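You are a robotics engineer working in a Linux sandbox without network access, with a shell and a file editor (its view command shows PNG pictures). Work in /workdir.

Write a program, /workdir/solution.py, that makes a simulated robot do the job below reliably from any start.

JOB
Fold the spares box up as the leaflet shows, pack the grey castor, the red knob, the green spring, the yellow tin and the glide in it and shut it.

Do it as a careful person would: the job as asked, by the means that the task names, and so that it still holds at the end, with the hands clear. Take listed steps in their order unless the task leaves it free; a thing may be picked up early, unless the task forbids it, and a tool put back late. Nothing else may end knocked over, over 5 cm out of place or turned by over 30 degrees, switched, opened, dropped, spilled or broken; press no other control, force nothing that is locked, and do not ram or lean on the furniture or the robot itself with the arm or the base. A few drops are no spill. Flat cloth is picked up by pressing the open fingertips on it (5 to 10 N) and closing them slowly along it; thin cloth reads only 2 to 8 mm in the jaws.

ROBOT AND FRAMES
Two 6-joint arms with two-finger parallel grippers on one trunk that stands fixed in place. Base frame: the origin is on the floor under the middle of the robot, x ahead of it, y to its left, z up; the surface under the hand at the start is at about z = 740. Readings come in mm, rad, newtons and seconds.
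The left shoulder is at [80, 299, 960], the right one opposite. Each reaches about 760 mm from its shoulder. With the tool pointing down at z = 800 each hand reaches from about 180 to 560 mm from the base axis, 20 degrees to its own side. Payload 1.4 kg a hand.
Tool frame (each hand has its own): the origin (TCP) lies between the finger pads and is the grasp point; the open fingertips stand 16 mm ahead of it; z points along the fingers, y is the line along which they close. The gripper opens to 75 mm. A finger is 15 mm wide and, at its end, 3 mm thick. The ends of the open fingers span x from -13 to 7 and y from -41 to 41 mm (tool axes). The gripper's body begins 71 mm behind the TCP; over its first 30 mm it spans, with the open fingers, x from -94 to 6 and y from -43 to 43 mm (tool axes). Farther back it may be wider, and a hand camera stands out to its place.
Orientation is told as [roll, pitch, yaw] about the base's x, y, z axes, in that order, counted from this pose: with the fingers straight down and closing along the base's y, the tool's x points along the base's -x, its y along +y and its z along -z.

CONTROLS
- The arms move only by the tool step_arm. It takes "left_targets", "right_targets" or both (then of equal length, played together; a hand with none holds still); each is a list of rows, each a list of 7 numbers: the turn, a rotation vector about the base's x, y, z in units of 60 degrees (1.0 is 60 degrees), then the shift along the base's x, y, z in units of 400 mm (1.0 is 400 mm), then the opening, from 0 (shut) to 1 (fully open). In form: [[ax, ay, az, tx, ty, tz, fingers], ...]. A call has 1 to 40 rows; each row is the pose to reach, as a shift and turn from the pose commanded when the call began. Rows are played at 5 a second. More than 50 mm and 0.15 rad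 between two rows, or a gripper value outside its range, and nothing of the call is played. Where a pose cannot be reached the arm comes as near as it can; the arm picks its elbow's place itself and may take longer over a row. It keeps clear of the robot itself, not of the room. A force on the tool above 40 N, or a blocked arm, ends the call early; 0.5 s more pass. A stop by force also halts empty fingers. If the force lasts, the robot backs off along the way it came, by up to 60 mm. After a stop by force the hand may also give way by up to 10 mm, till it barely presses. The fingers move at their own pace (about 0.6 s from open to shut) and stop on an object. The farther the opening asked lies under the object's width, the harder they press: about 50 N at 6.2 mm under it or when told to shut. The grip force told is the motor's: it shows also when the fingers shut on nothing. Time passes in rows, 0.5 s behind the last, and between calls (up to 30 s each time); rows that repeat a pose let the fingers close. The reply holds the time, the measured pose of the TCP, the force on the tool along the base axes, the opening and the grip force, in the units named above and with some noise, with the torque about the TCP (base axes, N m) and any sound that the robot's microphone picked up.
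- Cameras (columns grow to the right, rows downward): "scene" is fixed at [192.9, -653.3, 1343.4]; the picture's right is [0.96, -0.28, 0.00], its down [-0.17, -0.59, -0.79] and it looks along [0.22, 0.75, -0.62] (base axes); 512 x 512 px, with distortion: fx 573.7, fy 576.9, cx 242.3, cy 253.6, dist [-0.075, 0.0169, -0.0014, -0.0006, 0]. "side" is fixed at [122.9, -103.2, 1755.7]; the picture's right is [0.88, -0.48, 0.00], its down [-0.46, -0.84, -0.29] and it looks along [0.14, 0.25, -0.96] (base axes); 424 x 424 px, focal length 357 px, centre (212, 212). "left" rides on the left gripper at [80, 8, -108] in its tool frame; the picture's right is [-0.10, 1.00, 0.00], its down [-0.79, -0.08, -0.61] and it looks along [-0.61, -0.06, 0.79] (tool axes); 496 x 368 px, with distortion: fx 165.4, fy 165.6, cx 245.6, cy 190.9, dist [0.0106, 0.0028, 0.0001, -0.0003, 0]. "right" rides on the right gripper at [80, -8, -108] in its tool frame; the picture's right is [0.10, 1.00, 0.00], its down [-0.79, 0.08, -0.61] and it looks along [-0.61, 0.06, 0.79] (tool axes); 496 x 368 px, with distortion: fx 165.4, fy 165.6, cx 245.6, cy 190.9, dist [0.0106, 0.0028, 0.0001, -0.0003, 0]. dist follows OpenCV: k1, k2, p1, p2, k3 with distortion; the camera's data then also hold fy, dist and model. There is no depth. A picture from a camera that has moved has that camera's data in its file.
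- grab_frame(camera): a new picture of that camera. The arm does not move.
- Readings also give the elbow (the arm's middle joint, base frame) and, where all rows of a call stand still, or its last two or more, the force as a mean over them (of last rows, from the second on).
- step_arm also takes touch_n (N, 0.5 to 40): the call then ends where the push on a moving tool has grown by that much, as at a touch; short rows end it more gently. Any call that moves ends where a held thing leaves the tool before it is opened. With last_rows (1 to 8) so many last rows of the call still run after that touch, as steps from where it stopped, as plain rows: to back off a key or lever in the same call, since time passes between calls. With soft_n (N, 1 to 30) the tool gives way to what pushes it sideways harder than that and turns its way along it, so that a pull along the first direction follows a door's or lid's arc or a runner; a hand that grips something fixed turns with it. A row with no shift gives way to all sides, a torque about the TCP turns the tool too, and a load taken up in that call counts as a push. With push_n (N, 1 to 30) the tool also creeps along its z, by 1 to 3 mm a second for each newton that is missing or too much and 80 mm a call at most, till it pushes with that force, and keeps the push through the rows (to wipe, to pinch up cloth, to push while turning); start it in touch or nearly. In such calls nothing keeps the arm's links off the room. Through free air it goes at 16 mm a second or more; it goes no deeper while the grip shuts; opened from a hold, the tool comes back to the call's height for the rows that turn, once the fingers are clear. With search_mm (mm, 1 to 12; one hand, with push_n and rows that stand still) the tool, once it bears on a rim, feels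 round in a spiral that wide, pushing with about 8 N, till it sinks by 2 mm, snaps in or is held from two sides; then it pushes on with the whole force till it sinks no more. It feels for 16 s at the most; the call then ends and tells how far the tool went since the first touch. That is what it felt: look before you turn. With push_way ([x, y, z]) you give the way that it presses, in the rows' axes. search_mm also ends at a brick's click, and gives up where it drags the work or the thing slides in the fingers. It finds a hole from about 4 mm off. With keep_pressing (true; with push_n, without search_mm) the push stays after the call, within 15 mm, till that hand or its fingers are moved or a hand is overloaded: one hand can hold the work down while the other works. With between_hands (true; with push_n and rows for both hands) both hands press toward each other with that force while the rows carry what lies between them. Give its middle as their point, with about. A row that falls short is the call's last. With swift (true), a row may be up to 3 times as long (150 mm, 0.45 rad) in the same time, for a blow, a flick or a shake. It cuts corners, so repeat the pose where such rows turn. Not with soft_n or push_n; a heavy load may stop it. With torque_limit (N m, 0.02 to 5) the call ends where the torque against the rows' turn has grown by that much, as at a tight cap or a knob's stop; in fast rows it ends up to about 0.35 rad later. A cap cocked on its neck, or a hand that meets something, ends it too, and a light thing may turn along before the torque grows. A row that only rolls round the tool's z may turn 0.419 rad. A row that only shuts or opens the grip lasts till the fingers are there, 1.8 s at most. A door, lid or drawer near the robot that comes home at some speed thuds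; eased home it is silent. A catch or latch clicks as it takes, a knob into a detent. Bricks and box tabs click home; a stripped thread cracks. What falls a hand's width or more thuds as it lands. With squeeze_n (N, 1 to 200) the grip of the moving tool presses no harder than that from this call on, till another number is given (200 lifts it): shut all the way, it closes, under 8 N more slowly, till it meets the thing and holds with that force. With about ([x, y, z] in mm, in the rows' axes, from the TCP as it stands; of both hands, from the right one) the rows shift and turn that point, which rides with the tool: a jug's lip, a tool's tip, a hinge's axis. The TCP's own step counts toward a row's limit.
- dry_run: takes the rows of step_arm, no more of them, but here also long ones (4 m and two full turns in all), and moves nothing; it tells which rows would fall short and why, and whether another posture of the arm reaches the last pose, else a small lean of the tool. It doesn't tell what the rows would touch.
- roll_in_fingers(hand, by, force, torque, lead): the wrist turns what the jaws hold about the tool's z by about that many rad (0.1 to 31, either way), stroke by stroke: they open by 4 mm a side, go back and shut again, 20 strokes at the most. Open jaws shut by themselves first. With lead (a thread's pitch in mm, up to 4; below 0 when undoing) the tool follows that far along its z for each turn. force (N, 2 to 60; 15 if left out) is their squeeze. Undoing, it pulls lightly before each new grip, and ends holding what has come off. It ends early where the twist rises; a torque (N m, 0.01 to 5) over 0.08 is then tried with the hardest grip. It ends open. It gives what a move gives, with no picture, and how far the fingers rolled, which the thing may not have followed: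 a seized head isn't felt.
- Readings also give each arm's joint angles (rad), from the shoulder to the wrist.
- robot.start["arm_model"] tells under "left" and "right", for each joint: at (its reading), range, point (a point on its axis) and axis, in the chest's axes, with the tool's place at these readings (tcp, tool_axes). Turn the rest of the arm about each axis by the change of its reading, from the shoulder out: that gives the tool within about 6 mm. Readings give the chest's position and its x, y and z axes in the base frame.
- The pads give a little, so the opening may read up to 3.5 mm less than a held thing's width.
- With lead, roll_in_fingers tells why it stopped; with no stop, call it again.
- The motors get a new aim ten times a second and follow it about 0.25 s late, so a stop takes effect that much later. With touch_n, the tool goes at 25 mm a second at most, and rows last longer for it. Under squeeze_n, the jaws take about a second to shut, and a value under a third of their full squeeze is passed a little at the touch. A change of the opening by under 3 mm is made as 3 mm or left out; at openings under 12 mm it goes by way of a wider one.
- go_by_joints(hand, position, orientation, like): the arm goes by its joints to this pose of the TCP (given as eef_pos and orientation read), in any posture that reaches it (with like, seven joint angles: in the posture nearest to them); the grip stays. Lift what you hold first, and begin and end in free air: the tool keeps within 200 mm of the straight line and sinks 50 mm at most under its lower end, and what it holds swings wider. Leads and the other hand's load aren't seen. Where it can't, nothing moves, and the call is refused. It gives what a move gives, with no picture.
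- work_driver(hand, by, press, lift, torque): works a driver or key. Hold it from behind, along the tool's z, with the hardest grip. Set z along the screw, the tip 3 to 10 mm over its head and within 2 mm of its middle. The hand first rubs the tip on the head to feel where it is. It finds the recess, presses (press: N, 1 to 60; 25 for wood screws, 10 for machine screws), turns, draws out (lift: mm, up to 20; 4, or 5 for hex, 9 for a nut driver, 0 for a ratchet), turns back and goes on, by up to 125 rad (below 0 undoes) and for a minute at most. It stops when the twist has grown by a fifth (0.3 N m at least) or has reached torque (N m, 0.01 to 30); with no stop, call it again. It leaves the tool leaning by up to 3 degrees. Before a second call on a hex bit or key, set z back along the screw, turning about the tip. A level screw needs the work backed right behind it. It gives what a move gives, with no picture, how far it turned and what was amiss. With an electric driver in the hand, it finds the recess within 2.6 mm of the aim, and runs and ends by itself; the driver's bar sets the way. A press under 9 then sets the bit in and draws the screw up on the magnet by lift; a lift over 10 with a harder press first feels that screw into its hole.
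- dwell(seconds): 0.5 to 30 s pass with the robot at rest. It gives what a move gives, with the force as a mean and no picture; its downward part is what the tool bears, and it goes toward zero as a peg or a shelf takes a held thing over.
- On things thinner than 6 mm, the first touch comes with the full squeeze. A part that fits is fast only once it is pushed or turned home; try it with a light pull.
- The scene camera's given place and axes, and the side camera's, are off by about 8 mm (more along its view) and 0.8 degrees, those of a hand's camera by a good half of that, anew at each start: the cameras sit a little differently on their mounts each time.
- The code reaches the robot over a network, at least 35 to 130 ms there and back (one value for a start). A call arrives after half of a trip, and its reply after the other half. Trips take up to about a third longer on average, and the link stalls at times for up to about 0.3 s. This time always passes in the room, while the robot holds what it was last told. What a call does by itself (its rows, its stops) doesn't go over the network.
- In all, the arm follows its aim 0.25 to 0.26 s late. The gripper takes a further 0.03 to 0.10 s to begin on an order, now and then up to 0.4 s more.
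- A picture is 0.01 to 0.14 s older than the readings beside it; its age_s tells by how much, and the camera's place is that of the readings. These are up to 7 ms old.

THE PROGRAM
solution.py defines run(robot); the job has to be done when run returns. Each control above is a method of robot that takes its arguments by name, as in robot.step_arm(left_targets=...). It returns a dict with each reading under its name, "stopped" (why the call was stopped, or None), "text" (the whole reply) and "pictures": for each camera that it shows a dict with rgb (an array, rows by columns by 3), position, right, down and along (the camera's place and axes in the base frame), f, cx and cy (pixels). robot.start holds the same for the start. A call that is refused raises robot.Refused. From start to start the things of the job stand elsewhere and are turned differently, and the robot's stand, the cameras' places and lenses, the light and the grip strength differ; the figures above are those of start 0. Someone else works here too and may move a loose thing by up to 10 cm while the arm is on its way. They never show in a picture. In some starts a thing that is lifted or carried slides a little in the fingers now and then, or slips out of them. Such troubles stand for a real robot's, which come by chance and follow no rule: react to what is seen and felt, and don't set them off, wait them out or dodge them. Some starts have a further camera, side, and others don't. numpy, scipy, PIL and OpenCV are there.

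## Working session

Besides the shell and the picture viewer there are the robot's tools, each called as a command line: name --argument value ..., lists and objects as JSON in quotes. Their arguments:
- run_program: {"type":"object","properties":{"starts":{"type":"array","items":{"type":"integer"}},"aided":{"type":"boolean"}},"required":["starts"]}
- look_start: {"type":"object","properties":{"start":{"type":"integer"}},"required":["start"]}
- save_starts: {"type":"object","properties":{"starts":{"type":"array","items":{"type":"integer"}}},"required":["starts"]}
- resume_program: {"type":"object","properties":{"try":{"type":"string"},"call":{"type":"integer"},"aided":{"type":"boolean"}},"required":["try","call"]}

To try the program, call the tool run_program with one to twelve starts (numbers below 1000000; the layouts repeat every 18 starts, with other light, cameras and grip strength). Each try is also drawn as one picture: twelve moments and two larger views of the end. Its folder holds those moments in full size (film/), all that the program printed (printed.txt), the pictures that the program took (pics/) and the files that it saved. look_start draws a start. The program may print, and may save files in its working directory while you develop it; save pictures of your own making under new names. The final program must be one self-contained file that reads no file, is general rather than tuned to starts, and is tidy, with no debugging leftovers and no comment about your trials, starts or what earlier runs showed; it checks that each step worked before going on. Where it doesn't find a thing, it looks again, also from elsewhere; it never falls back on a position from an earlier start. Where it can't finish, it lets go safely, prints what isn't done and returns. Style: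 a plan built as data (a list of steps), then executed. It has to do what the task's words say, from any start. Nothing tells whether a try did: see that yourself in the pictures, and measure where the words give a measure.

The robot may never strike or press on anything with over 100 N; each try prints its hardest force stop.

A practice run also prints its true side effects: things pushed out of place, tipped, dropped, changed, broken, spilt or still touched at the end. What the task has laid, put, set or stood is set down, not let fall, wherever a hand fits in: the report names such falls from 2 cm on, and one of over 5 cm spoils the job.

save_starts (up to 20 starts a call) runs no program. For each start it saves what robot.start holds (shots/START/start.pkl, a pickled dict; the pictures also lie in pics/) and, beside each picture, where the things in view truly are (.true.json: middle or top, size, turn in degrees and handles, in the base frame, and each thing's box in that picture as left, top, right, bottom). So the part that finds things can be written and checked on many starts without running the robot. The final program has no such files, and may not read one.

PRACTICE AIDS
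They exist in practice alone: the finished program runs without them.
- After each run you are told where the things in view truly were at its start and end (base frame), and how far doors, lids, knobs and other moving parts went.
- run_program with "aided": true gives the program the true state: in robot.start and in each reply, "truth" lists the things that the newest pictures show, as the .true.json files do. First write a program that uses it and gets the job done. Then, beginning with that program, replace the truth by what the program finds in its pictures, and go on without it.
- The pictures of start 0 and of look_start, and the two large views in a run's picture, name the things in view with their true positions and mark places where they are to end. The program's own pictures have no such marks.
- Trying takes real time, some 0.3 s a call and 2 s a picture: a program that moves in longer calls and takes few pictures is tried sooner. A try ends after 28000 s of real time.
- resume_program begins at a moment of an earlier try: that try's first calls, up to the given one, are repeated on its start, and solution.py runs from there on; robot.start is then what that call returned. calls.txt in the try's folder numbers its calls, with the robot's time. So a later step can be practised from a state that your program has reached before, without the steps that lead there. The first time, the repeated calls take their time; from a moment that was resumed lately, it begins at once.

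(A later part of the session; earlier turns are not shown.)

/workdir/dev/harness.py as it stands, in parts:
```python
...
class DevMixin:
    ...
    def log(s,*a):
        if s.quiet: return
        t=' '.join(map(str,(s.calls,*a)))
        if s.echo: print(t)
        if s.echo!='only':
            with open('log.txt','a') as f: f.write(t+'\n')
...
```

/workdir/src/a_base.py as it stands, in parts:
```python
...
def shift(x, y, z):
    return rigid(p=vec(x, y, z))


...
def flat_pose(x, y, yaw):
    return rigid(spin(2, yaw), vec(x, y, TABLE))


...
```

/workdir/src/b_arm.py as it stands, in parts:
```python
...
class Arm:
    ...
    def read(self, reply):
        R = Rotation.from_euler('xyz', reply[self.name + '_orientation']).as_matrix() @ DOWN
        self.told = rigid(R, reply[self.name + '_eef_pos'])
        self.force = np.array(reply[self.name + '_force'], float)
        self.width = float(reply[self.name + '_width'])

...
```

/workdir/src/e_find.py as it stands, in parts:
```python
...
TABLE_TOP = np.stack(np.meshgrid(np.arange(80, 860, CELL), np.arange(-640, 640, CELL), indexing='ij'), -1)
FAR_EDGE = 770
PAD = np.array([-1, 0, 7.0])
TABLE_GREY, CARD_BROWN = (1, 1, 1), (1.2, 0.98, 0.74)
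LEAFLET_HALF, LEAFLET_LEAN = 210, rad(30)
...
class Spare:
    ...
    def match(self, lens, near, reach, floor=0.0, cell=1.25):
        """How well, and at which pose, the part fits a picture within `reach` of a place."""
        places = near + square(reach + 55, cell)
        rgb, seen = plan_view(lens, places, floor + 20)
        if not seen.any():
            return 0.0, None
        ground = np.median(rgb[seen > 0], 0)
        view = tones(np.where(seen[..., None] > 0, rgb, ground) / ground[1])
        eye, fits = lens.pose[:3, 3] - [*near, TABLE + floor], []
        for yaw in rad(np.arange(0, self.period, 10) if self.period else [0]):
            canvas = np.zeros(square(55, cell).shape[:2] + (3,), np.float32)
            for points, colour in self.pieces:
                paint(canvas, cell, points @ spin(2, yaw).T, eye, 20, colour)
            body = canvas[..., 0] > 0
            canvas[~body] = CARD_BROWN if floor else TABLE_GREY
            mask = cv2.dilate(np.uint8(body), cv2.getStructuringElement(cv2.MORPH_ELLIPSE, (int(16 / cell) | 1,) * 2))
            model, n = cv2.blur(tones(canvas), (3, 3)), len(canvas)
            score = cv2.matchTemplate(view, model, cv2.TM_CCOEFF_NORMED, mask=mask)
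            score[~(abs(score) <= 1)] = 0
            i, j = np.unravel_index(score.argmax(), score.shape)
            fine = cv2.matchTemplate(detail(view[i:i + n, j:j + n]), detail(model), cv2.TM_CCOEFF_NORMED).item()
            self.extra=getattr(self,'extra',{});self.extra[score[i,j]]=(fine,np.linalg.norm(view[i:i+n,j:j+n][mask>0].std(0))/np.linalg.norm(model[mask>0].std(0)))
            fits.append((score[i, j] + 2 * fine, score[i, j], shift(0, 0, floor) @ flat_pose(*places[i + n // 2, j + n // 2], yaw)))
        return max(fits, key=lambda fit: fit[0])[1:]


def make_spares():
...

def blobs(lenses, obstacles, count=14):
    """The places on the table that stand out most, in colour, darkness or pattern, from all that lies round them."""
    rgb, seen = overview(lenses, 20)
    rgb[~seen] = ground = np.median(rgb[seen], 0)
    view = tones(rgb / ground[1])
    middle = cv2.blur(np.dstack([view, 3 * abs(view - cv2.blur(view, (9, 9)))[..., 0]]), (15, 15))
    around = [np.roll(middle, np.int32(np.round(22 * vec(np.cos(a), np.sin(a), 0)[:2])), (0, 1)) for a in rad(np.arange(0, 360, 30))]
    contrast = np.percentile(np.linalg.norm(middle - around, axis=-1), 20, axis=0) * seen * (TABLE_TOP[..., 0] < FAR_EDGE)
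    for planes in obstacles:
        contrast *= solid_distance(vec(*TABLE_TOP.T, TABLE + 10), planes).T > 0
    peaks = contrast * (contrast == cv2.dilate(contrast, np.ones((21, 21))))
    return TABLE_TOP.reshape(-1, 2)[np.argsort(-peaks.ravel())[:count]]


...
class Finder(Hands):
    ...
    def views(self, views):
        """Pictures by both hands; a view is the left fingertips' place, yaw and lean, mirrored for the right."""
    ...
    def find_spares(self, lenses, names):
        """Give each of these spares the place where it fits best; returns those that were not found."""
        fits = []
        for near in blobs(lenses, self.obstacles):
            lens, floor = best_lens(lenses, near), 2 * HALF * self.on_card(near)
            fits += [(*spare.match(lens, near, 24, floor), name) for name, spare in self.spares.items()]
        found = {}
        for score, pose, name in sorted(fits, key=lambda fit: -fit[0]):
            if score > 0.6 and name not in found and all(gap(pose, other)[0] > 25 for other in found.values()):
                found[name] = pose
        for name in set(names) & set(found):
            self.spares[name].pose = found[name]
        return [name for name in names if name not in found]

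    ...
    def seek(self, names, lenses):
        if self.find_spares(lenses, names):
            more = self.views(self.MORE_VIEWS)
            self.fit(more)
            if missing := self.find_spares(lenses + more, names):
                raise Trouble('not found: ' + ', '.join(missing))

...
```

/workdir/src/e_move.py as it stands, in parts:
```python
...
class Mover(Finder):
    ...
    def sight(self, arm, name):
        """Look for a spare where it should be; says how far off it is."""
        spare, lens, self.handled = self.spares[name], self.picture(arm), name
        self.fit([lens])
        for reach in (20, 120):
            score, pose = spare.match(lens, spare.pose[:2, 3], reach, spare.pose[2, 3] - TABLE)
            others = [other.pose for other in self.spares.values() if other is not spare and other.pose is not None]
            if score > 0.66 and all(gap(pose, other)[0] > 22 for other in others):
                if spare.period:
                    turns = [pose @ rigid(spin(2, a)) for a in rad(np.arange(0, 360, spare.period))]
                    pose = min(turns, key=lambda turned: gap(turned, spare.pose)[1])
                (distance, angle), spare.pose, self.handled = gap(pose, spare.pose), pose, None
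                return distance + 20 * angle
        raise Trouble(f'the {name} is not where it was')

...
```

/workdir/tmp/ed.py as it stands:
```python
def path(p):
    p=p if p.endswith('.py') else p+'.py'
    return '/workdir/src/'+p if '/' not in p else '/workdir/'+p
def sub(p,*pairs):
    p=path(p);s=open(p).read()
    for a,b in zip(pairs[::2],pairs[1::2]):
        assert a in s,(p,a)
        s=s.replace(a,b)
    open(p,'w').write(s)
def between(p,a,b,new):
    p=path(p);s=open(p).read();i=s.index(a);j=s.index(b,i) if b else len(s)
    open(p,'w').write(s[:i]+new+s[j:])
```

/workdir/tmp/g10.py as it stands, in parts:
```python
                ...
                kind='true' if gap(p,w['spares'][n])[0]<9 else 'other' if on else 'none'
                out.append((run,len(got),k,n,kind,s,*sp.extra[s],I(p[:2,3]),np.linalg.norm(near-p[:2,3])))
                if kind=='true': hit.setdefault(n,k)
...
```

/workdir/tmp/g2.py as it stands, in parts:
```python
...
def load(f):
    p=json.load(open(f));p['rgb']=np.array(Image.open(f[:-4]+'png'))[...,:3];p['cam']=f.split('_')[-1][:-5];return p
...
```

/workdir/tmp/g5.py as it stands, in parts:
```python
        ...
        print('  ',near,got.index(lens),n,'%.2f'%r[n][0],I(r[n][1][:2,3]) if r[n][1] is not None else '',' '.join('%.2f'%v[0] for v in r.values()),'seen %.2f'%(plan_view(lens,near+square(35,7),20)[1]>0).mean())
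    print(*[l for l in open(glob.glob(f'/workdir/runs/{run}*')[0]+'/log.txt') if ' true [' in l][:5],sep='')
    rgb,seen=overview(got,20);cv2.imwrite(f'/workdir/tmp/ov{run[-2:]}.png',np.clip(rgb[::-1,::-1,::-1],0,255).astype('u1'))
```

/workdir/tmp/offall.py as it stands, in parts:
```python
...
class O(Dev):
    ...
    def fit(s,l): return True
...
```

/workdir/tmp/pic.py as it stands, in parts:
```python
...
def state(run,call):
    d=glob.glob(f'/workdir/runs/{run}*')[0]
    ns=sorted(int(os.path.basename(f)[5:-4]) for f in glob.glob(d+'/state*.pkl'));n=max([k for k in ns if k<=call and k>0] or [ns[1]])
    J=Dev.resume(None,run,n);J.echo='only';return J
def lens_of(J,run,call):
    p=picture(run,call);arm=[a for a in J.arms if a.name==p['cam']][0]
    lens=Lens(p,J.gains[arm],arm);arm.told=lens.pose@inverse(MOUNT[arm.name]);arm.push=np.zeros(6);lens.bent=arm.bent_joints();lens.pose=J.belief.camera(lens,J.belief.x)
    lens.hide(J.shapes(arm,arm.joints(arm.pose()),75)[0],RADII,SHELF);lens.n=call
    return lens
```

```bash
cd /workdir/tmp; export OMP_NUM_THREADS=1 OPENBLAS_NUM_THREADS=1; cat > g12.py <<'E'
from pic import *
import re
out=[]
for d in sorted(glob.glob('/workdir/runs/06[78]_*'))[int(sys.argv[1])::2]:
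    run=d.split('/')[-1]
    for l in open(d+'/log.txt'):
        m=re.match(r'(\d+)\s+sight (.*?) [\d.]+ \[\s*(\d+)\s+(-?\d+)\]',l)
        if not m: continue
        n=int(m[1]);name=m[2];xy=np.array([float(m[3]),float(m[4])])
        try:
            J=state(run,n);lens=lens_of(J,run,n)
        except Exception as e: print(run,n,repr(e)[:50]);continue
        sp=make_spares()[name]
        s,p=sp.match(lens,xy,20,0)
        if p is None: continue
        out.append((run,n,name,s,*sp.extra[s]))
pickle.dump(out,open(f'g12_{sys.argv[1]}.pkl','wb'))
E
python3 g12.py 0 & python3 g12.py 1; wait; python3 - <<'E'
import pickle,numpy as np
o=pickle.load(open('g12_0.pkl','rb'))+pickle.load(open('g12_1.pkl','rb'))
for n in sorted({r[2] for r in o}):
    a=np.array([r[3:5] for r in o if r[2]==n]);print(n,len(a),np.percentile(a[:,0],[0,5,50]).round(2),np.percentile(a[:,1],[0,5,50]).round(2),np.percentile(a.mean(1),[0,5,50]).round(2))
for r in sorted(o,key=lambda r:r[3]+r[4])[:12]: print(r[:3],np.round(r[3:],2))
o=pickle.load(open('g10_0.pkl','rb'))+pickle.load(open('g10_1.pkl','rb'))
for n in sorted({r[3] for r in o}):
    print(n,[(k,np.percentile([(r[5]+r[6])/2 for r in o if r[3]==n and r[4]==k],[0,5,95,100]).round(2)) for k in ('true','other','none')])
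E
```

```text
glide 73 [0.7  0.75 0.83] [0.25 0.32 0.51] [0.49 0.54 0.67]
green spring 80 [0.8  0.82 0.88] [0.46 0.56 0.64] [0.64 0.68 0.76]
grey castor 156 [0.82 0.84 0.88] [0.56 0.66 0.75] [0.72 0.76 0.82]
red knob 61 [0.79 0.83 0.87] [0.3  0.34 0.42] [0.57 0.58 0.64]
yellow tin 67 [0.84 0.86 0.89] [0.52 0.58 0.66] [0.69 0.72 0.77]
('068_start55', 450, 'glide') [0.73 0.25 0.9 ]
('068_start66', 97, 'glide') [0.7  0.29 0.98]
('067_start37', 417, 'glide') [0.72 0.32 0.94]
('068_start55', 448, 'glide') [0.75 0.34 0.88]
('067_start46', 110, 'glide') [0.76 0.33 0.89]
('067_start41', 128, 'glide') [0.81 0.31 0.96]
('067_start42', 789, 'red knob') [0.79 0.35 0.89]
('067_start52', 980, 'red knob') [0.84 0.3  0.89]
('067_start37', 415, 'glide') [0.76 0.38 0.91]
('068_start59', 129, 'glide') [0.81 0.33 0.94]
('068_start66', 548, 'red knob') [0.82 0.34 0.91]
('067_start38', 249, 'glide') [0.8  0.37 0.93]
glide [('true', array([0.58, 0.63, 0.84, 0.84])), ('other', array([0.  , 0.08, 0.3 , 0.38])), ('none', array([-0.12,  0.  ,  0.34,  0.41]))]
green spring [('true', array([0.64, 0.64, 0.77, 0.78])), ('other', array([0.  , 0.09, 0.25, 0.26])), ('none', array([-0.  ,  0.  ,  0.2 ,  0.31]))]
grey castor [('true', array([0.61, 0.65, 0.83, 0.87])), ('other', array([0.  , 0.06, 0.44, 0.47])), ('none', array([0.  , 0.  , 0.35, 0.4 ]))]
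red knob [('true', array([0.63, 0.64, 0.79, 0.79])), ('other', array([0.  , 0.06, 0.29, 0.32])), ('none', array([-0.01,  0.  ,  0.15,  0.21]))]
yellow tin [('true', array([0.43, 0.65, 0.84, 0.86])), ('other', array([0.  , 0.03, 0.27, 0.28])), ('none', array([-0.01,  0.  ,  0.17,  0.23]))]
```

```bash
cd /workdir/tmp; export OMP_NUM_THREADS=1 OPENBLAS_NUM_THREADS=1; python3 - <<'E'
from ed import *
f='/workdir/src/e_find.py'
s=open(f).read()
s='\n'.join(l for l in s.split('\n') if 'self.extra' not in l)
open(f,'w').write(s)
sub(f,"""            fits.append((score[i, j] + 2 * fine, score[i, j], shift(0, 0, floor) @ flat_pose(*places[i + n // 2, j + n // 2], yaw)))
""","""            pose = shift(0, 0, floor) @ flat_pose(*places[i + n // 2, j + n // 2], yaw)
            fits.append((score[i, j] + 2 * fine, (score[i, j] + fine) / 2, pose))
""","count=14","count=20","if score > 0.6 and name","if score > LIKENESS and name",
"FAR_EDGE = 770\n","FAR_EDGE = 770\nLIKENESS = 0.45  # the least match at which a spare counts as seen\n")
sub('/workdir/src/e_move.py',"if score > 0.66 and","if score > LIKENESS and")
E
sed -i 's/\*sp.extra\[s\],//' g10.py; (python3 g10.py 0 > g10_0.txt & python3 g10.py 1 > g10_1.txt; wait); cat g10_0.txt g10_1.txt
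```

```text
066_start21 x [Errno 2] No such file or directory: '/workdir/runs/066_start21/pics/000_left.json'
067_start37 6 0.88 dict_values([0, 1, 2, 3, 4]) []
067_start39 6 0.79 dict_values([0, 1, 2, 3, 4]) []
067_start42 6 0.85 dict_values([0, 1, 2, 7]) ['grey castor']
067_start42 12 0.85 dict_values([0, 1, 2, 6, 7]) []
067_start45 6 0.86 dict_values([0, 1, 2, 4, 6]) []
067_start49 6 0.64 dict_values([0, 1, 2, 4, 7]) []
067_start52 6 0.86 dict_values([0, 1, 4, 6, 8]) []
068_start55 6 0.93 dict_values([0, 1, 2, 3, 4]) []
068_start58 6 0.86 dict_values([0, 1, 4, 5, 7]) []
068_start62 6 0.82 dict_values([0, 1, 2, 6, 8]) []
068_start65 6 0.90 dict_values([0, 1, 3, 6, 7]) []
068_start65 12 0.90 dict_values([0, 1, 3, 9]) ['grey castor']
068_start68 6 0.95 dict_values([0, 1, 2, 3, 4]) []
068_start68 12 0.95 dict_values([0, 1, 2, 3, 5]) []
068_start71 6 0.87 dict_values([2, 4, 5, 6]) ['red knob']
068_start71 12 0.87 dict_values([0, 2, 3, 5, 10]) []
067_start36 6 0.94 dict_values([0, 1, 2, 3, 4]) []
067_start38 6 0.93 dict_values([0, 1, 3, 4]) ['green spring']
067_start38 12 0.93 dict_values([0, 1, 2, 5, 13]) []
067_start41 6 0.90 dict_values([0, 1, 2, 3, 4]) []
067_start43 6 0.51 dict_values([0, 1, 2, 3, 5]) []
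067_start46 6 0.88 dict_values([0, 2, 3, 4]) ['green spring']
067_start46 12 0.88 dict_values([0, 1, 2, 4, 5]) []
067_start50 6 0.89 dict_values([0, 1, 2, 3, 5]) []
068_start54 6 0.92 dict_values([0, 1, 2, 3, 5]) []
068_start54 12 0.92 dict_values([0, 1, 2, 5, 8]) []
068_start57 6 0.78 dict_values([0, 1, 2, 3, 4]) []
068_start57 12 0.78 dict_values([0, 1, 2, 4, 10]) []
068_start59 6 0.90 dict_values([0, 1, 2, 3, 4]) []
068_start64 6 0.89 dict_values([0, 1, 2, 4, 6]) []
068_start64 12 0.89 dict_values([0, 1, 2, 3, 4]) []
068_start66 6 0.89 dict_values([0, 1, 2, 5, 7]) []
068_start69 6 0.69 dict_values([0, 1, 2, 4, 13]) []Traceback (most recent call last):
  File "<stdin>", line 6, in <module>
  File "/workdir/tmp/ed.py", line 5, in sub
    p=path(p);s=open(p).read()
                ~~~~^^^
FileNotFoundError: [Errno 2] No such file or directory: '/workdir//workdir/src/e_find.py'
```

```bash
cd /workdir; cat src/f_fold.py src/g_lid.py
```

```text
from e_move import *
# ---------------------------------------------------------------- folding

FLAT = panel_frames({})
AT_FRONT = (*FRONT, *FRONT_EARS, 'left tab', 'right tab', 'base')
OVERLAP = 12  # by which the fingertips reach past the edge of a panel that they push


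def free_edge(name):
    """The middle and half the length of a panel's free edge, along its crease."""
    corners = apply(inverse(crease_frame(name)), vec(*PANELS[name].corners.T, 0))
    ends = corners[corners[:, 0] > PANELS[name].width - 0.5, 1]
    return ends.mean(), np.ptp(ends) / 2


def outward(angle):
    """Direction of a panel that is folded by this angle, and the normal of its outer face."""
    c, s = np.cos(rad(angle)), np.sin(rad(angle))
    return vec(c, 0, s), vec(s, 0, -c)


def overhang(R):
    """By how many degrees the fingers lean over an edge that they push towards -x."""
    return np.degrees(np.arctan((stands_out(R, [-1, 0, 0], 25) - stands_out(R, [-1, 0, 0], 5)) / 21))


class Folder(Mover):
    """The strokes that fold the card."""

    def hinge(self, name):
        return self.belief.box() @ FLAT[name] @ crease_frame(name)

    def cracking(self, name):
        """One open finger pins the card beside a crease; the other grips the flap's edge and tips it up."""
        width, (middle, half) = PANELS[name].width, free_edge(name)
        span, lying = OPEN - 5, self.lying()

        def moves(arm, options):
            along, flip, lean, most = options.T
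            F = self.hinge(name)

            def move(tilt, opening, height=0, down=0, inward=0, lift=0, **more):
                at = vec(np.where(lean * flip < 0, 5, -7) * (lean != 0), -flip * opening / 2, TIP[2])
                R = spin(1, -rad(tilt)) @ spin(0, rad(lean)) @ hand(-90 * flip)
                return Move(F @ place(R, vec(width - span, along, HALF + height), at), opening,
                            times(F[:3, :3], vec(-inward, 0, -down)), F[:3, 1] * -lift * opening, at,
                            touches=lying, **more)

            press = arm.firmest(move(0, OPEN).pose, move(0, OPEN).at)
            cost = abs(along - middle) / 100 + abs(lean) / 20 + (19 - press) / 3 + (47 - most) / 25
            tips = [move(most * u, span, 0, press - k, 4 + 4 * k, 4 * k, grip=22)
                    for u, k in zip(np.linspace(0.06, 1, 10), np.minimum(1, np.arange(1, 11) / 4))]
            return [move(-3, OPEN, 50, cost=cost), move(-3, OPEN, 14, step=12), move(-3, OPEN, 0, step=3), move(-3, OPEN, 0, 8, lift=-3),
                    move(-3, OPEN, 0, press, lift=-3), move(-3, span, 0, press, 4, -3, grip=22, pause=5), *tips,
                    move(most, OPEN, 0, press - 4), move(0, OPEN), move(0, OPEN, 60)]

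        if name == 'inner':
            return Stroke(grid(range(-24, 25, 12), (-1, 1), range(-24, 25, 8), [47]), moves)
        return Stroke(grid(middle + np.linspace(-1, 1, 5) * (half - 12), (-1, 1), range(-24, 25, 8), (27, 37, 47)), moves)

    def crack(self, name):
        arm, moves, _ = self.begin(self.cracking(name))
        for retry in range(3):
            outwards = rigid(p=2.5 * retry * self.hinge(name)[:3, 0])
            *land, press, grip = [replace(m, pose=outwards @ m.pose, torque=m.torque * (1 + 2 * retry)) for m in moves[1:6]]
            self.follow(arm, land)
            self.play()
            self.note('touch', arm)
            self.follow(arm, [press, grip])
            self.play(squeeze_n=12)
            self.note('gripped', arm)
            if arm.width > 53 or retry == 2:
                break
            self.follow(arm, [replace(press, pause=2), land[1]])
        self.follow(arm, moves[6:-1])
        self.play()
        self.follow(arm, moves[-1:])
        self.play(squeeze_n=UNLIMITED)
        self.end(None)

    def pushing(self, root, name, folds, R, along, yields, overlap, share=0.85):
        """The shut fingers bear on a panel's edge or outer face while the crease `yields` gives way."""
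        F, frames = self.hinge(root), panel_frames(self.belief.folds() | folds)
        to_root = inverse(frames[PANELS[root].parent] @ crease_frame(root))
        panel, crease = (to_root @ frames[n] @ crease_frame(n) for n in (name, yields))
        angle = (np.degrees(np.arctan2(panel[2, 0], panel[0, 0])) + 90) % 360 - 90
        edge = apply(panel, [PANELS[name].width, 0, -HALF])
        way, normal = outward(np.maximum(angle, 90 + np.degrees(np.arcsin(R[..., 0, 2]))))
        tip = edge - (min(overlap, edge[2] + 1) if angle < 90 else overlap) * way + stands_out(R, -normal)[..., None] * normal + vec(0, along, 0)
        lever = edge - overlap * outward(angle)[0] * (angle > 85) - crease[:3, 3]
        slope = (np.degrees(np.arctan2(lever[2], lever[0])) + 90) % 360 - 90
        radial, across = outward(slope)
        need = share * crease_moment(yields, folds[yields] + 3, self.belief.folds()[yields]) / np.linalg.norm(lever)
        slant = np.clip(90 + overhang(R) - slope - 22, 0, 62)
        force = -need * (across + np.tan(rad(slant))[..., None] * radial)
        return Move(F @ place(R, tip), 0, times(F[:3, :3], force), folds=folds, touches=(name,), step=12)

    def folding_over(self, name, angle):
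        """A raised flap is pushed over until it nearly lies on its neighbour, so that it springs back upright."""
        middle, half = free_edge(name)

        def moves(arm, options):
            along, R = options.T[0], hand(*options.T[1:])
            rest, away = max(self.belief.folds()[name], 6), self.hinge(name)[:3, 0]
            path = [self.pushing(name, name, {name: a}, R, along, name, OVERLAP) for a in np.linspace(rest, angle, 9)]
            cost = abs(along - middle) / 150 + (np.maximum(overhang(R) + 12, 0) / 16) ** 2 + np.hypot(*options.T[2:]) / 80
            return [clear(path[0], 9 * away + 65 * UP, cost=cost), clear(path[0], 9 * away + 8 * UP, step=20),
                    clear(path[0], 9 * away, step=4), *path]

        options = grid(middle + np.linspace(-1, 1, 5) * (half - 12), range(-90, 91, 30), (-24, -12, 0, 12), (-20, 0, 20))
        return Stroke(options[overhang(hand(*options.T[1:])) < 24], moves)

    def drive(self, arm, holder, path, angles, lead=15):
        """Push along a path of moves no faster than the card follows; returns the angle that was reached."""
        tips, forces = np.array([apply(move.pose, move.at) for move in path]), np.array([move.force for move in path])
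        sizes = np.linalg.norm(forces, axis=1)
        reached, goal, share, stuck, pull = angles[0], 0, 1.0, 0, np.zeros(3)
        self.follow(arm, [replace(path[0], force=forces[0] / 2, step=3, pause=1)], holder)
        for tried in range(int(np.ptp(angles) / 8) + 6):
            self.play()
            here = apply(arm.pose(), arm.at)
            now = np.argmin(np.linalg.norm(tips - here, axis=1) + 99 * (abs(angles - reached) > 60))
            gained, reached, stray = angles[now] - reached, angles[now], here - tips[now]
            self.note(f'   {reached:.0f} s{share:.1f} {np.round(apply(inverse(self.belief.box()), tips[now]))}', arm)
            stuck = (stuck + 1) * (gained < 2 and tried > 0)
            if reached > angles[-1] - 2 or stuck > 3:
                break
            if tried:
                share = np.clip(share + np.interp(gained / lead, [0.1, 0.6, 1, 1.5, 2.5], [0.3, 0, 0, -0.3, -0.55]), 0.4, 2.2)
            if 60 < reached < 100 and gained > lead / 2:
                share = min(share, 0.8)
            if reached > 80:
                pull = capped(pull - 0.5 * arm.force_for(stray), 3.5)
            else:
                pull = min(share - 1, 1) * 2.5 * UP * (share > 1)
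            goal, soon = max(goal, np.argmin(abs(angles - reached - lead))), min(now + 4, len(path) - 1)
            ahead = tips[goal] + stray * np.interp(reached, [65, 90], [0.8, 0]) - here
            force, soft = share * sizes[goal] / sizes[soon] * forces[soon] + pull, arm.softness(arm.plan, arm.at)
            scale = min(1, 26 / np.linalg.norm(force + np.linalg.solve(soft, ahead)), 90 / np.linalg.norm(ahead + soft @ force))
            pose = place(path[goal].pose[:3, :3], here + scale * ahead, arm.at)
            self.follow(arm, [replace(path[goal], pose=pose, force=scale * force, step=8)], holder)
        self.play()
        self.note('*driven', arm)
        return reached

    def holding_for(self, name):
        """Where to hold the card while this flap is folded over."""
        def beside(work):
            return apply(crease_frame(name), [-90, work[0], 0])[:2]

        if name.endswith('side'):
            return self.holding(np.array([-55, -25, 5]) * PANELS[name].way[0], (-62, -30, 0, 30, 62), beside)
        if name == 'flap':
            return self.holding((-60, -30, 0, 30, 60), (160, 175, 190), beside)
        return self.holding(np.array([-60, -30, 0]) * PANELS[name].way[0], (142, 170, 200, 230, 260), beside)

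    def slip_under(self, arm, move, away):
        """Feel for the table beside a flap's edge, and skim over it to this move's pose; returns how much higher that is."""
        self.follow(arm, [replace(clear(move, 7 * away), force=-3 * UP, step=4, pause=1)])
        self.play()
        self.note('landed', arm)
        skim = (1.5 - arm.lag()[2]) * UP
        self.follow(arm, [clear(move, 7 * away + skim), replace(clear(move, skim), force=-3.5 * away, step=3, pause=1)])
        self.play()
        self.note('#skimmed', arm)
        return max(skim[2], 0)

    def fold_over(self, name, angle):
        arm, moves, holder = self.begin(self.folding_over(name, angle), self.holding_for(name))
        local, away = inverse(self.hinge(name)) @ moves[0].pose, self.hinge(name)[:3, 0]
        rest = max(self.belief.folds()[name], 6)

        def at(a, overlap=OVERLAP + 4 * (rest > 40), share=1.0):
            share *= np.interp(a, [50, 100, 130, 145], [1, 0.55, 0.55, 1 if name in SIDES else 0.55])
            return self.pushing(name, name, {name: a}, local[:3, :3], apply(local, TIP)[1], name, overlap, share)

        self.follow(arm, moves[:3], holder)
        if rest < 30:
            low, width = max(rest - 6, 6), PANELS[name].width
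            overlap = width * np.sin(rad(low)) + 1
            angles = np.arange(low + np.degrees(self.slip_under(arm, at(low, overlap), away) / width), 70, 1.0)
            reached = self.drive(arm, holder, [at(a, overlap) for a in angles], angles)
            rest = max(rest, rest_after(reached))
            self.follow(arm, [at((rest + reached) / 2, overlap, 0.3), clear(at(rest, overlap), 7 * away),
                              clear(at(rest), 7 * away, step=4)], holder)
        angles = np.arange(rest, angle + 1, 1.0)
        reached = self.drive(arm, holder, [at(a) for a in angles], angles)
        back = np.linspace(reached, rest_after(reached) - 8, 4)[1:]
        self.follow(arm, [*[at(a, share=u) for a, u in zip(back, (0.4, 0.15, 0))], clear(at(back[-1]), 8 * away + 45 * UP)], holder)
        self.play()
        self.end(holder)
        self.belief.expect_folds({name: rest_after(reached + 2)}, 6)

    def turning_ear(self, name, angle):
        """The ear is pinched from above and rolled round its upright crease, nearly on to the side wall."""
        s, t = PANELS[PANELS[name].parent].way[0], PANELS[name].way[1]

        def moves(arm, options):
            depth, flip, tilt, lean = options.T
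            box, rest, back = self.belief.box(), self.belief.folds()[name], rest_after(angle)

            def move(a, opening=3, height=0, load=0.0, **more):
                yaw = rad(90 * t + s * t * a)
                point = vec(96.6 * s + 41 * np.cos(yaw), 73.3 * t + 41 * np.sin(yaw), WALL - depth + height)
                force = load / 2 / 41 * s * t * vec(-np.sin(yaw), np.cos(yaw), 0)
                return Move(box @ place(spin(2, yaw) @ hand(flip, tilt, lean), point), opening, box[:3, :3] @ force,
                            load / 2 * s * t * UP, folds={name: a}, touches=(name,), grip=3 * (opening == 3), **more)

            cost = (20 - depth) / 30 + abs(tilt) / 100 + abs(lean) / 20
            return [move(rest, 40, 50, cost=cost), move(rest, 36, step=12), move(rest, pause=4),
                    *[move(a, load=crease_moment(name, a, rest)) for a in np.linspace(rest, angle, 9)[1:]],
                    move(angle, load=crease_moment(name, angle, rest), pause=6),
                    move((angle + back) / 2, load=60), move(back), move(back, 22, pause=2), move(back, 22, 50)]

        return Stroke(grid((14, 20), (0, 180), (-24, -12, 0, 12), (-9, 0, 9)), moves)

    def holding_anywhere(self):
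        return self.holding((-50, 0, 50), (-165, -105, -40, 0, 40, 105, 165), lambda work: (0, 0))

    def turn_ear(self, name, angle):
        arm, moves, holder = self.begin(self.turning_ear(name, angle), self.holding_anywhere())
        for part in (moves[:3], moves[3:-4]):
            self.follow(arm, part)
            self.play()
            self.note('ear', arm)
            if arm.width < 1.0:
                raise Trouble(f'the {name} is not in the fingers')
        behind = np.degrees(rotvec(arm.plan[:3, :3] @ arm.pose()[:3, :3].T)[2]) * np.sign(moves[-5].torque[2])
        self.follow(arm, moves[-4:])
        self.play()
        self.end(holder, 7)
        self.belief.expect_folds({name: rest_after(angle - 2 - max(behind, 0))}, 3)

    def straddle(self, options, inner, opening, height, down=0, outside=3, **more):
        """One finger outside the standing front wall and the other on the inner wall, which is folded this far."""
        along, flip, lean = options.T
        R = spin(0, rad(lean)) @ hand(90 * flip)
        pose = self.hinge('front') @ place(R, vec(outside - opening / 2, along, height + stands_out(R, -UP, 4)))
        return Move(pose, opening, -down * UP, folds=dict(zip(FRONT, (90, 90, inner))), touches=AT_FRONT, **{'step': 12} | more)

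    def rolling_front(self):
        """One finger raises the front and rolls the inner wall over; then both squeeze the double wall at its foot."""
        span = 52

        def moves(arm, options):
            along, flip, lean = options.T
            away, R = self.hinge('front')[:3, 0], spin(0, rad(lean)) @ hand(90 * flip)
            front, top, inner = rest = [max(self.belief.folds()[name], 0) for name in FRONT]
            straddle, cost = functools.partial(self.straddle, options), abs(along) / 100 + abs(lean) / 25

            def lift(angles, yields='front', overlap=16, share=0.85):
                move = self.pushing('front', 'inner', dict(zip(FRONT, angles)), R, along, yields, overlap, share)
                return replace(move, pose=rigid(p=away * span / 2) @ move.pose, opening=span, touches=AT_FRONT,
                               at=vec(0, flip * span / 2, TIP[2]), step=16)

            def unhook(angle):
                move = self.pushing('front', 'front', {'front': angle}, R, along, 'front', 14)
                return replace(move, pose=rigid(p=-away * OPEN / 2) @ move.pose, opening=OPEN, touches=AT_FRONT,
                               at=vec(0, -flip * OPEN / 2, TIP[2]))

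            squeeze = [straddle(70, 28, 8), straddle(80, 19, 10), straddle(90, 10, 14, grip=10, pause=4),
                       straddle(90, 26, 8, pause=2), straddle(90, 26, 85)]
            if self.rolled():
                return [straddle(90, 40, 100, outside=12, cost=cost), straddle(90, 40, 30, outside=12), *squeeze]
            roll = [straddle(25, span, 38, 7, outside=10, pause=1), straddle(35, 44, 27, 6), straddle(50, 39, 17, 7),
                    straddle(60, 37, 5, 8, pause=1), *squeeze]
            if front > 35 and inner > 48:  # the inner wall lies hooked over the ears
                return [clear(unhook(front), 12 * away + 70 * UP, cost=cost), clear(unhook(front), 12 * away),
                        *map(unhook, np.linspace(front, 90, 4)), straddle(25, OPEN, 42), *roll]
            first = lift(rest)
            path = [clear(first, 12 * away + 70 * UP, cost=cost), clear(first, 12 * away + 8 * UP, step=20),
                    clear(first, 12 * away, step=4), replace(first, step=4)]
            if front < 15:
                front, low = 22, lift((22, top, inner), overlap=8)
                path += [*[lift((a, top + 7, inner + 6), overlap=8) for a in (8, 18, 30, 42, 54)],
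                         lift((36, top + 3, inner + 3), overlap=8, share=0.3), clear(low, 5 * away),
                         clear(lift((22, top, inner)), 5 * away, step=4)]
            return [*path, *[lift((a, top + 7, inner + 6)) for a in np.linspace(front + 8, 90, 6)],
                    *[lift((90, a, max(15, inner)), 'top') for a in (30, 45, 60) if a > top + 7],
                    straddle(0, span, 62, 4, outside=10, pause=1), *roll]

        return Stroke(grid((-20, 0, 20), (-1, 1), range(-24, 25, 8)), moves)

    def rolled(self):
        folds = self.belief.folds()
        return folds['front'] > 75 and folds['top'] + folds['inner'] > 150

    def holding_base(self):
        """A hold on the base that stays well clear of the back ears, which a touch would leave standing out."""
        return self.holding((-50, -25, 0, 25, 50), (35, 55), lambda work: (0, 0), folds=dict.fromkeys(BACK_EARS, 108))

    def sink(self, arm, holder, above, move):
        """Go down to a pose against the spring of the card, in line; if stuck, try again from above and harder."""
        pull = np.zeros(3)
        for harder in (0, 4, 8):
            pull = capped(pull + 0.6 * arm.force_for(arm.lag() * [1, 1, 0]) * [1, 1, 0], 6)
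            self.follow(arm, [replace(above, force=above.force + pull), replace(move, force=move.force + pull - harder * UP)], holder)
            self.play()
            self.note('*sunk', arm)
            if arm.lag()[2] > -8:
                return
        raise Trouble('the fingers do not get down beside the front wall')

    def roll_front(self):
        rolled = self.rolled()
        arm, moves, holder = self.begin(self.rolling_front(), self.holding_base())
        self.follow(arm, moves[:2 if rolled else -9], holder)
        self.play()
        self.note('*over', arm)
        if not rolled:
            self.sink(arm, holder, *moves[-10:-8])
            self.follow(arm, moves[-8:-6], holder)
            self.play()
            self.sink(arm, holder, *moves[-7:-5])
        self.follow(arm, moves[-5:-3], holder)
        for height in (0, 3, 3, 7):
            if caught := self.squeeze_front(arm, replace(moves[-3], pose=shift(0, 0, height) @ moves[-3].pose)):
                break
            self.follow(arm, [replace(moves[-4], pause=2), clear(moves[-4], 14 * UP, pause=2)])
        self.follow(arm, moves[-2:-1], holder)
        self.play()
        self.follow(arm, moves[-1:], holder)
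        self.play(squeeze_n=UNLIMITED)
        self.end(holder)
        self.belief.expect_folds(dict.fromkeys(FRONT, 90), 2)
        return caught

    def squeeze_front(self, arm, move):
        """Squeeze the double wall, pull it down and ease off; it widens if its tabs have found their slots."""
        self.follow(arm, [move])
        self.play(squeeze_n=UNLIMITED)
        self.note('*rolled', arm)
        tight = arm.width
        arm.go(shift(0, 0, -8) @ arm.plan, -11 * UP)
        for squeeze in (12, 7, 4, 2):
            arm.wait(2)
            self.play(squeeze_n=squeeze)
        self.note('*eased', arm)
        return self.clicks > 0 or 0.35 < arm.width - tight < 3

    def press_top(self, x, y):
        """Press on the box from above at this place."""
        arm, moves, _ = self.begin(self.holding([x], [y], None, on_wall=True))
        self.follow(arm, moves)
        arm.wait(3)
        self.play()
        self.note('*pressed', arm)
        arm.rise(40)
        self.play()
        self.end(None)
from f_fold import *
# ---------------------------------------------------------------- the lid

SPAN = 72  # opening with which one finger bears on the lid and the other reaches behind the back wall


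class Lidder(Folder):
    def lifting_lid(self):
        """A wing is pinched and led up, so that the lid no longer lies on the table."""
        def moves(arm, options):
            number, along, flip, lean, slip = options.T
            s, folds, box = 1 - 2 * number, self.belief.folds(), self.belief.box()

            def move(back, lid, opening=3, height=0, up=0, **more):
                bent = {'back': back, 'lid': lid}
                frames = panel_frames(folds | bent)
                pose = box @ self.pinch(WINGS, (number, s * along, flip, s * (lean - slip * (back + lid))), 26 + height, bent)
                return Move(pose, opening, up * (box @ frames['lid'])[:3, 2], folds=bent, touches=WINGS,
                            grip=3 * (opening == 3), **more)

            rest = rest_after(52)
            return [move(0, 0, 34, 50, cost=abs(lean + 30) / 40 + slip), move(0, 0, 34, step=12), move(0, 0, pause=3),
                    move(14, 8, up=2), move(33, 11, up=2.5), move(52, 12, up=2.5, pause=8),
                    move(rest, 1), move(rest, 1, 30, pause=2), move(rest, 1, 30, 50)]

        return Stroke(grid((0, 1), (190, 205, 220), (-1, 1), (-40, -30, -20, -10), (0, 0.25, 0.5)), moves)

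    def tray_hold(self):
        return self.holding((-50, -25, 0, 25, 50), (-30, -10, 15), lambda work: (0, 15), leans=(0, 28, 38))

    def lift_lid(self):
        arm, moves, holder = self.begin(self.lifting_lid(), self.tray_hold())
        self.follow(arm, moves[1:3], holder)
        self.play(squeeze_n=10)
        self.note('wing', arm)
        self.follow(arm, moves[3:6], holder)
        self.play()
        self.note('*lifted', arm)
        self.follow(arm, moves[6:-1], holder)
        self.play()
        self.follow(arm, moves[-1:], holder)
        self.play(squeeze_n=UNLIMITED)
        self.end(holder)
        self.belief.expect_folds({'back': rest_after(52), 'lid': 1}, 5)

    def on_lid(self, R, along, back, lid, deepest=80, share=1.0, span=0):
        """The foremost finger bears on the lid from behind, the nearer its crease the farther it has come over."""
        overlap = np.interp(back + lid, [70, 115], [28, deepest])
        move = self.pushing('back', 'lid', {'back': back, 'lid': lid}, R, along, 'back' if back < 89 else 'lid', overlap, share)
        behind = np.sign(move.pose[..., :3, 1] @ self.hinge('back')[:3, 0]) * span / 2
        return replace(move, pose=move.pose @ shift(0, behind, 0), opening=span, at=vec(0, -behind, TIP[2]),
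                       touches=('back', 'lid', 'flap'), step=20)

    def swinging_lid(self, last, deepest, span=0):
        """The lid is pushed until the back wall stands, and on until the lid's crease is at `last`."""
        folds = self.belief.folds()
        start, upright = np.array([folds['back'], folds['lid']]), np.array([90, min(last, 22 + folds['lid'])])
        path = [*np.linspace(start, upright, 7), *np.linspace(upright, (90, last), 3)[1:]]

        def moves(arm, options):
            along, R = options.T[0], hand(*options.T[1:])
            away, pushes = self.hinge('back')[:3, 0], [self.on_lid(R, along, *angles, deepest, span=span) for angles in path]
            cost = abs(along) / 100 + abs(options.T[3]) / 80 + (overhang(R) + 25) ** 2 / 2000
            return [clear(pushes[0], 40 * away + 55 * UP, cost=cost), clear(pushes[0], 34 * away, step=15),
                    replace(pushes[0], step=5), *pushes[1:]]

        if span:
            return Stroke(grid((-30, 0, 30), (-90, 90), [-42], (-20, -10, 0, 10, 20)), moves)
        options = grid((-30, 0, 30), range(-90, 91, 30), (-42, -30, -18), (-20, 0, 20))
        return Stroke(options[overhang(hand(*options.T[1:])) < 5], moves)

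    def raise_back(self):
        arm, moves, holder = self.begin(self.swinging_lid(22, 28), self.tray_hold())
        self.follow(arm, moves[1:], holder)
        arm.wait(8)
        self.play()
        self.note('*back up', arm)
        self.follow(arm, [replace(move, force=move.force * u) for move, u in zip(moves[-3:4:-1], (0.6, 0.3, 0, 0))], holder)
        arm.go(rigid(p=20 * self.hinge('back')[:3, 0] + 60 * UP) @ arm.plan)
        self.play()
        self.end(holder)
        self.belief.expect_folds({'back': 44, 'lid': 6}, 6)

    def tucking(self, lid):
        """The fingertips fold the flap under the lid, which stands at this angle, and lead it down into the box."""
        rest, reach = min(self.belief.folds()['flap'], 60), 28

        def moves(arm, options):
            along, R, box = options.T[0], hand(*options.T[1:]), self.belief.box()

            def move(lid, flap, more=(0, 0, 0)):
                folds = {'back': 90, 'lid': lid, 'flap': flap}
                F, hinge = (panel_frames(folds)[name] @ crease_frame(name) for name in ('flap', 'lid'))
                point, inward = apply(F, [reach, 0, -HALF]), F[:3, 2]
                tip = point + vec(along, 0, 0) - stands_out(R, inward)[..., None] * inward
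                way = hinge[:3, 3] - point  # a push straight at the lid's crease leaves the lid where it is
                force = way * (0.3 + 0.35 * crease_moment('flap', flap, rest) / reach) / (way @ inward) + more
                return Move(box @ place(R, tip), 0, box[:3, :3] @ force, folds=folds, touches=('flap', 'lid'), step=7)

            def beside(move, y, z, **more):
                return clear(move, box[:3, :3] @ [0, y, z], step=16, **more)

            first, last = move(lid, rest), move(76, 114, (0, 1, -2))
            return [beside(first, -34, 28, cost=abs(along) / 60 + abs(options.T[2]) / 60), beside(first, -10, 20), first,
                    *[move(lid, flap) for flap in (80, 100, 114, 114, 114)], move(69, 114, (0, 1, -2)), last,
                    beside(last, -26, 14), beside(last, -45, 50)]

        return Stroke(grid((-30, 0, 30), range(-135, 181, 45), (-15, 0, 15), (32, 42)), moves)

    def steer(self, paths, extra):
        """Play the arms' moves one by one; a hand that has stayed behind adds to its `extra` push.

        The first hand's rear finger keeps the box from sliding away under the push of the second hand.
        """
        for moves in zip(*paths.values()):
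            ways = [move.force / (np.linalg.norm(move.force) + 1e-6) for move in moves]
            first, *rest = [replace(move, force=capped(move.force + extra[arm] * way, 19)) for arm, move, way in zip(paths, moves, ways)]
            brace = sum(move.force for move in rest) * np.array([-0.8, -0.8, 0])
            lever = times(first.pose[:3, :3], first.at * [0, -2, 0])
            for arm, move in zip(paths, [replace(first, force=first.force + brace, torque=np.cross(lever, brace)), *rest]):
                self.follow(arm, [move])
            self.play()
            for arm, move, way in zip(paths, moves, ways):
                extra[arm] += 0.7 * max(way @ arm.lag() - 1.5, 0) / max(way @ arm.softness(arm.plan, arm.at) @ way, 0.8)
                self.note('#' * (arm is list(paths)[0]) + f'steer {[round(v) for k, v in move.folds.items() if k in ("lid", "flap")]}', arm)

    def lid_under(self, arm, move):
        """The angle of the lid, told by how far the finger on it is from where this move has it."""
        hinge = self.belief.box() @ panel_frames(move.folds)['lid'] @ crease_frame('lid')
        here, there = (apply(inverse(hinge) @ pose, move.at) for pose in (arm.pose(), move.pose))
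        return move.folds['lid'] + np.degrees((here[2] - there[2]) / there[0])

    def flap_is_in(self, arm, lid):
        """Look whether the flap of the nearly shut lid is behind the front wall, or sticks out over it."""
        self.belief.expect_folds({'lid': lid, 'flap': 58}, 4)
        for pose in self.telling_views(arm, ['flap'])[:1]:
            self.travel(arm, pose, 0).wait(2)
            self.play()
        return self.likeliest([self.picture(arm)], [{'flap': 180 - lid}])['flap'] > 60

    def wall_hold(self):
        return self.holding((-40, 0, 40), (-71,), lambda work: (0, -71), on_wall=True, leans=(32, 42))

    def lid_swing(self):
        """The swing that begins the shutting; a lid that is bent already is pushed near its crease, or its wings catch."""
        rest = self.belief.folds()['lid']
        return self.swinging_lid(max(38, rest + 8), 80 if rest < 25 else 120, SPAN)

    def shut_lid(self):
        """One hand brings the lid down while the other tucks its flap in behind the front wall."""
        arm, moves, tucker = self.begin(self.lid_swing(), self.wall_hold())
        local = inverse(self.hinge('back')) @ moves[0].pose
        near, hold, half, down, low, shut = (
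            self.on_lid(spin(1, rad(min(56 - lid, 0))) @ local[:3, :3], apply(local, TIP)[1], 90, lid, 93 - 0.2 * lid, share, SPAN)
            for lid, share in ((50, 0.5), (58, 0.5), (69, 1.2), (76, 1.2), (82, 1.2), (92, 1.6)))
        self.follow(arm, moves[1:], tucker)
        self.play()
        self.end(tucker, 0)
        self.belief.expect_folds(moves[-1].folds, 4)
        option = self.chosen(self.tucking(60), arms=[tucker])[1]
        for _ in range(3):
            extra = {arm: 0.0, tucker: 0.0}
            self.travel(tucker, self.tucking(60).moves(tucker, option)[0].pose)
            self.play()
            self.steer({arm: [near, hold, hold]}, extra)
            _, above, *tuck, off, away = self.tucking(self.lid_under(arm, hold) + 2).moves(tucker, option)
            self.follow(tucker, [above])
            self.steer({arm: [hold] * (len(tuck) - 2) + [half, down], tucker: tuck}, extra)
            self.follow(tucker, [off, away])
            self.steer({arm: [low, low]}, extra)
            lid = self.lid_under(arm, low)
            if self.flap_is_in(tucker, lid) and lid > 76:
                break
        self.steer({arm: [shut] * 3}, extra)
        arm.rise(70)
        self.play()
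        self.end(None)
        self.belief.expect_folds({'back': 88, 'lid': 92, 'flap': 85}, 3)
```

```bash
cd /workdir/tmp; export OMP_NUM_THREADS=1 OPENBLAS_NUM_THREADS=1; cat ed.py; python3 - <<'E'
from ed import *
f='src/e_find.py'
sub(f,"""            fits.append((score[i, j] + 2 * fine, score[i, j], shift(0, 0, floor) @ flat_pose(*places[i + n // 2, j + n // 2], yaw)))
""","""            pose = shift(0, 0, floor) @ flat_pose(*places[i + n // 2, j + n // 2], yaw)
            fits.append((score[i, j] + 2 * fine, (score[i, j] + fine) / 2, pose))
""","count=14","count=20","if score > 0.6 and name","if score > LIKENESS and name",
"FAR_EDGE = 770\n","FAR_EDGE = 770\nLIKENESS = 0.45  # the least match at which a spare counts as seen\n",
"""        if self.find_spares(lenses, names):
            more = self.views(self.MORE_VIEWS)
            self.fit(more)
            if missing := self.find_spares(lenses + more, names):
""","""        if missing := self.find_spares(lenses, names):
            more = self.views(self.MORE_VIEWS)
            self.fit(more)
            if missing := self.find_spares(lenses + more, self.find_spares(more, missing)):
""")
sub('src/e_move.py',"if score > 0.66 and","if score > LIKENESS and")
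E
cat offall.py offpack.py; grep -n "" /workdir/runs/068_start64/log.txt | sed -n '/===== 8/,/===== 9/p' | cut -c1-200
```

```text
def path(p):
    p=p if p.endswith('.py') else p+'.py'
    return '/workdir/src/'+p if '/' not in p else '/workdir/'+p
def sub(p,*pairs):
    p=path(p);s=open(p).read()
    for a,b in zip(pairs[::2],pairs[1::2]):
        assert a in s,(p,a)
        s=s.replace(a,b)
    open(p,'w').write(s)
def between(p,a,b,new):
    p=path(p);s=open(p).read();i=s.index(a);j=s.index(b,i) if b else len(s)
    open(p,'w').write(s[:i]+new+s[j:])
import sys; sys.path.insert(0,'/workdir/dev')
from harness import *
W=pickle.load(open('/workdir/tmp/worlds.pkl','rb'))
class O(Dev):
    rows=0;echo='only'
    def play(s,**k):
        s.rows+=max(len(a.rows) for a in s.arms)+2.5;s.now=s.rows/5
        for a in s.arms:
            a.rows=[];a.aim=a.last_row;a.width=max(a.opening,2)+10*(a.opening==48);a.told=chain(a.side,a.q-a.calibration[:6]-a.yielding(a.q,a.push,a.at)[0])[2]
        s.clicks+=2
    def look(s,arm): s.rows+=5
    def picture(s,arm): return None
    def fit(s,l): return True
    def note(s,*a): pass
    def save(s): pass
    def place_leaflet(s): pass
    def sight(s,*a): return 0
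    def check_load(s,*a): pass
    def inspect(s,g=()):
        n=len(s.view_box([name for guesses in g for name in guesses[0]]))
        if n<2: s.log('VIEWS',n)
    def sink(s,arm,holder,*m): s.follow(arm,m,holder);s.play()
    def roll_front(s): s.tiny=1;super().roll_front();s.tiny=0
    def crack_w(s): pass
    def recover(s): s.let_go()
    def drive(s,arm,holder,path,angles,lead=0): s.follow(arm,path[::12]+path[-1:],holder);s.play();return angles[-1]
    def crack(s,n): super().crack(n);s.belief.expect_folds({'top':8,'inner':5} if n=='inner' else {n:14},1)
    def fold_over(s,n,a):
        super().fold_over(n,a)
        if n.endswith('side'): s.belief.expect_folds({n:90,n[:-4]+'front ear':-22,n[:-4]+'back ear':-22},1)
        if n.endswith('wing'): s.belief.expect_folds({n:96},1)
    def shut_lid(s): super().shut_lid();s.belief.expect_folds({'back':88,'lid':93,'flap':85},1)
    def survey(s):
        w=s.world;s.spares=make_spares();s.belief.x[:3]=w['box'];s.obstacles=[moved(LEAFLET,w['leaflet'])]
        for n in s.spares: s.spares[n].pose=w['spares'][n]
        o=apply(s.belief.box(),edge_points(panel_frames({})));s.first_edge,s.middle=o[:,0].min(),o[:,1].mean()
        s.log('views',len(s.views(s.FIRST_VIEWS)),len(s.views(s.CLOSE_VIEWS)),len(s.views(s.MORE_VIEWS)))
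if __name__=='__main__':
    for i in sys.argv[1].split(','):
        J=O(Fake());J.world=W[int(i)];t=time.time();print('#####',i);J.work(last=int(sys.argv[2]) if len(sys.argv)>2 else 99);print('cpu',round(time.time()-t))
import sys; sys.path.insert(0,'/workdir/tmp')
from offall import *
FINAL={**dict.fromkeys(SIDES+EARS+FRONT,90),**dict.fromkeys(WINGS,96),'flap':50,'back':44,'lid':6}
def ready(i,box):
    J=O(Fake());J.world=W[i];J.quiet=True;J.survey();J.belief.expect_folds(FINAL,1);J.belief.x[:3]=[box[0],box[1],rad(box[2])];J.first_edge=200
    for n in J.near_card([J.belief.x[:3]]*2): J.spares[n].pose=shift(0,np.sign(J.spares[n].pose[1,3]-box[1])*90,0)@J.spares[n].pose
    J.quiet=False;return J
if __name__=='__main__':
  for i,box in ((0,(405,-15,7)),(2,(405,-55,0)),(3,(405,-15,14)),(5,(425,-15,-7))):
    J=ready(i,box)
    for st in PLAN[8:13]:
        n=st.arguments[0];t=time.time();print(n,I(J.spares[n].pose[:2,3]))
        try: J.put_in(*st.arguments)
        except Trouble as e: print('X',e)
        T=inverse(J.belief.box())@J.spares[n].pose;print('   ->',I(T[:2,3]),round(yaw_of(T)),'%.1fs'%(time.time()-t))
457:671 ===== 8 pack the grey castor t=1504 real=2315
458:671 plan_carry grey castor left [160. -10.] 4 0.4s
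459:673   fit False [673] 0.41 d [0. 0. 0.]
460:673   score 0.22 0.28
461:673 TROUBLE the grey castor is not where it was ['put_in:123', 'pack:405', 'carry:322', 'sight:73', 'sight:312']
462:680   view right 125 [-80  80 206] -45 0.8s
463:683   view left 119 [-160  160  206] -90 0.7s
464:685   fit True [682, 685] 0.94 d [-0.   0.2  0. ]
465:685 B 407 -58 0.3 Lbe=90 Lfe=91 Lside=88 Lwing=100 Rbe=87 Rfe=90 Rside=91 Rwing=90 back=39 flap=62 front=89 inner=90 lid=10 top=90
466:687 T 405 -55 1.0 back=40 Lbe=88 Lwing=101 Lside=90 lid=9 flap=62 Rbe=86 Rwing=90
467:699   fit True [690, 691, 694, 695, 698, 699] 0.81 d [-0.7  1.2  0.1]
468:711   fit True [702, 703, 706, 707, 710, 711] 0.85 d [-0.1  0.1  0. ]
469:711 aside grey castor
470:711 plan_carry grey castor right [  0. -10.] 48 0.7s
471:714   fit True [714] 0.85 d [-0.1  0.  -0. ]
472:714   score 0.87
473:714   sight grey castor 6.3 [ 226 -402]/0 true [ 227 -402  760]/5 tilt 90
474:716   fit True [716] 0.89 d [-0.1  0.1 -0. ]
475:716   score 0.87
476:716   sight grey castor 6.0 [ 226 -405]/10 true [ 227 -402  760]/5 tilt 90
477:717 down [-186 -345    7] plan [-185 -347    9] w74.8 [0 0 0] F [ 1  0 -5] 
478:718   load 44.7
479:719   load 44.7
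480:719 choose setting 0.67 right [  0. -10.   8.] None 0.0s
481:720   load 44.7
482:721   fit True [721] 0.86 d [-0.2 -0.  -0. ]
483:722   load 44.7
484:724 *set [ -91 -316    7] plan [ -90 -318    9] w44.7 [ 0  0 -2] F [ 2  0 -5] 405 -55 1.0 front=90 inner=85 Lwing=101 Lside=90 lid=9 flap=62 Rside=90 top=94
485:726   fit True [726] 0.86 d [-0.1 -0.  -0. ]
486:726   score 0.85
487:726   sight grey castor 3.5 [ 318 -370]/40 true [ 321 -368  760]/39 tilt 90
488:726 plan_carry grey castor right [0. 5.] 33 0.4s
489:728   fit True [728] 0.84 d [0. 0. 0.]
490:728   score 0.89
491:728   sight grey castor 3.5 [ 321 -368]/40 true [ 321 -368  760]/39 tilt 90
492:730   fit True [730] 0.83 d [0. 0. 0.]
493:730   score 0.89
494:730   sight grey castor 1.2 [ 322 -368]/40 true [ 321 -368  760]/39 tilt 90
495:731 down [ -87 -308    7] plan [ -87 -310    9] w74.8 [0 0 0] F [ 0  0 -4] 
496:732   load 44.5
497:733   load 44.5
498:733 choose setting 0.34 right [0. 5. 1.] None 0.0s
499:734   load 44.5
500:735   fit True [735] 0.78 d [-0.3  0.1  0. ]
501:736   load 44.5
502:738 *set [-36  21   9] plan [-33  22  12] w44.5 [ 0  0 -2] F [ 1  1 -4] 405 -55 1.0 back=40 front=90 inner=85 Lbe=88 Lside=90 Rbe=86 Rside=90 top=94
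503:739 ===== 9 pack the red knob t=1672 real=2539
```

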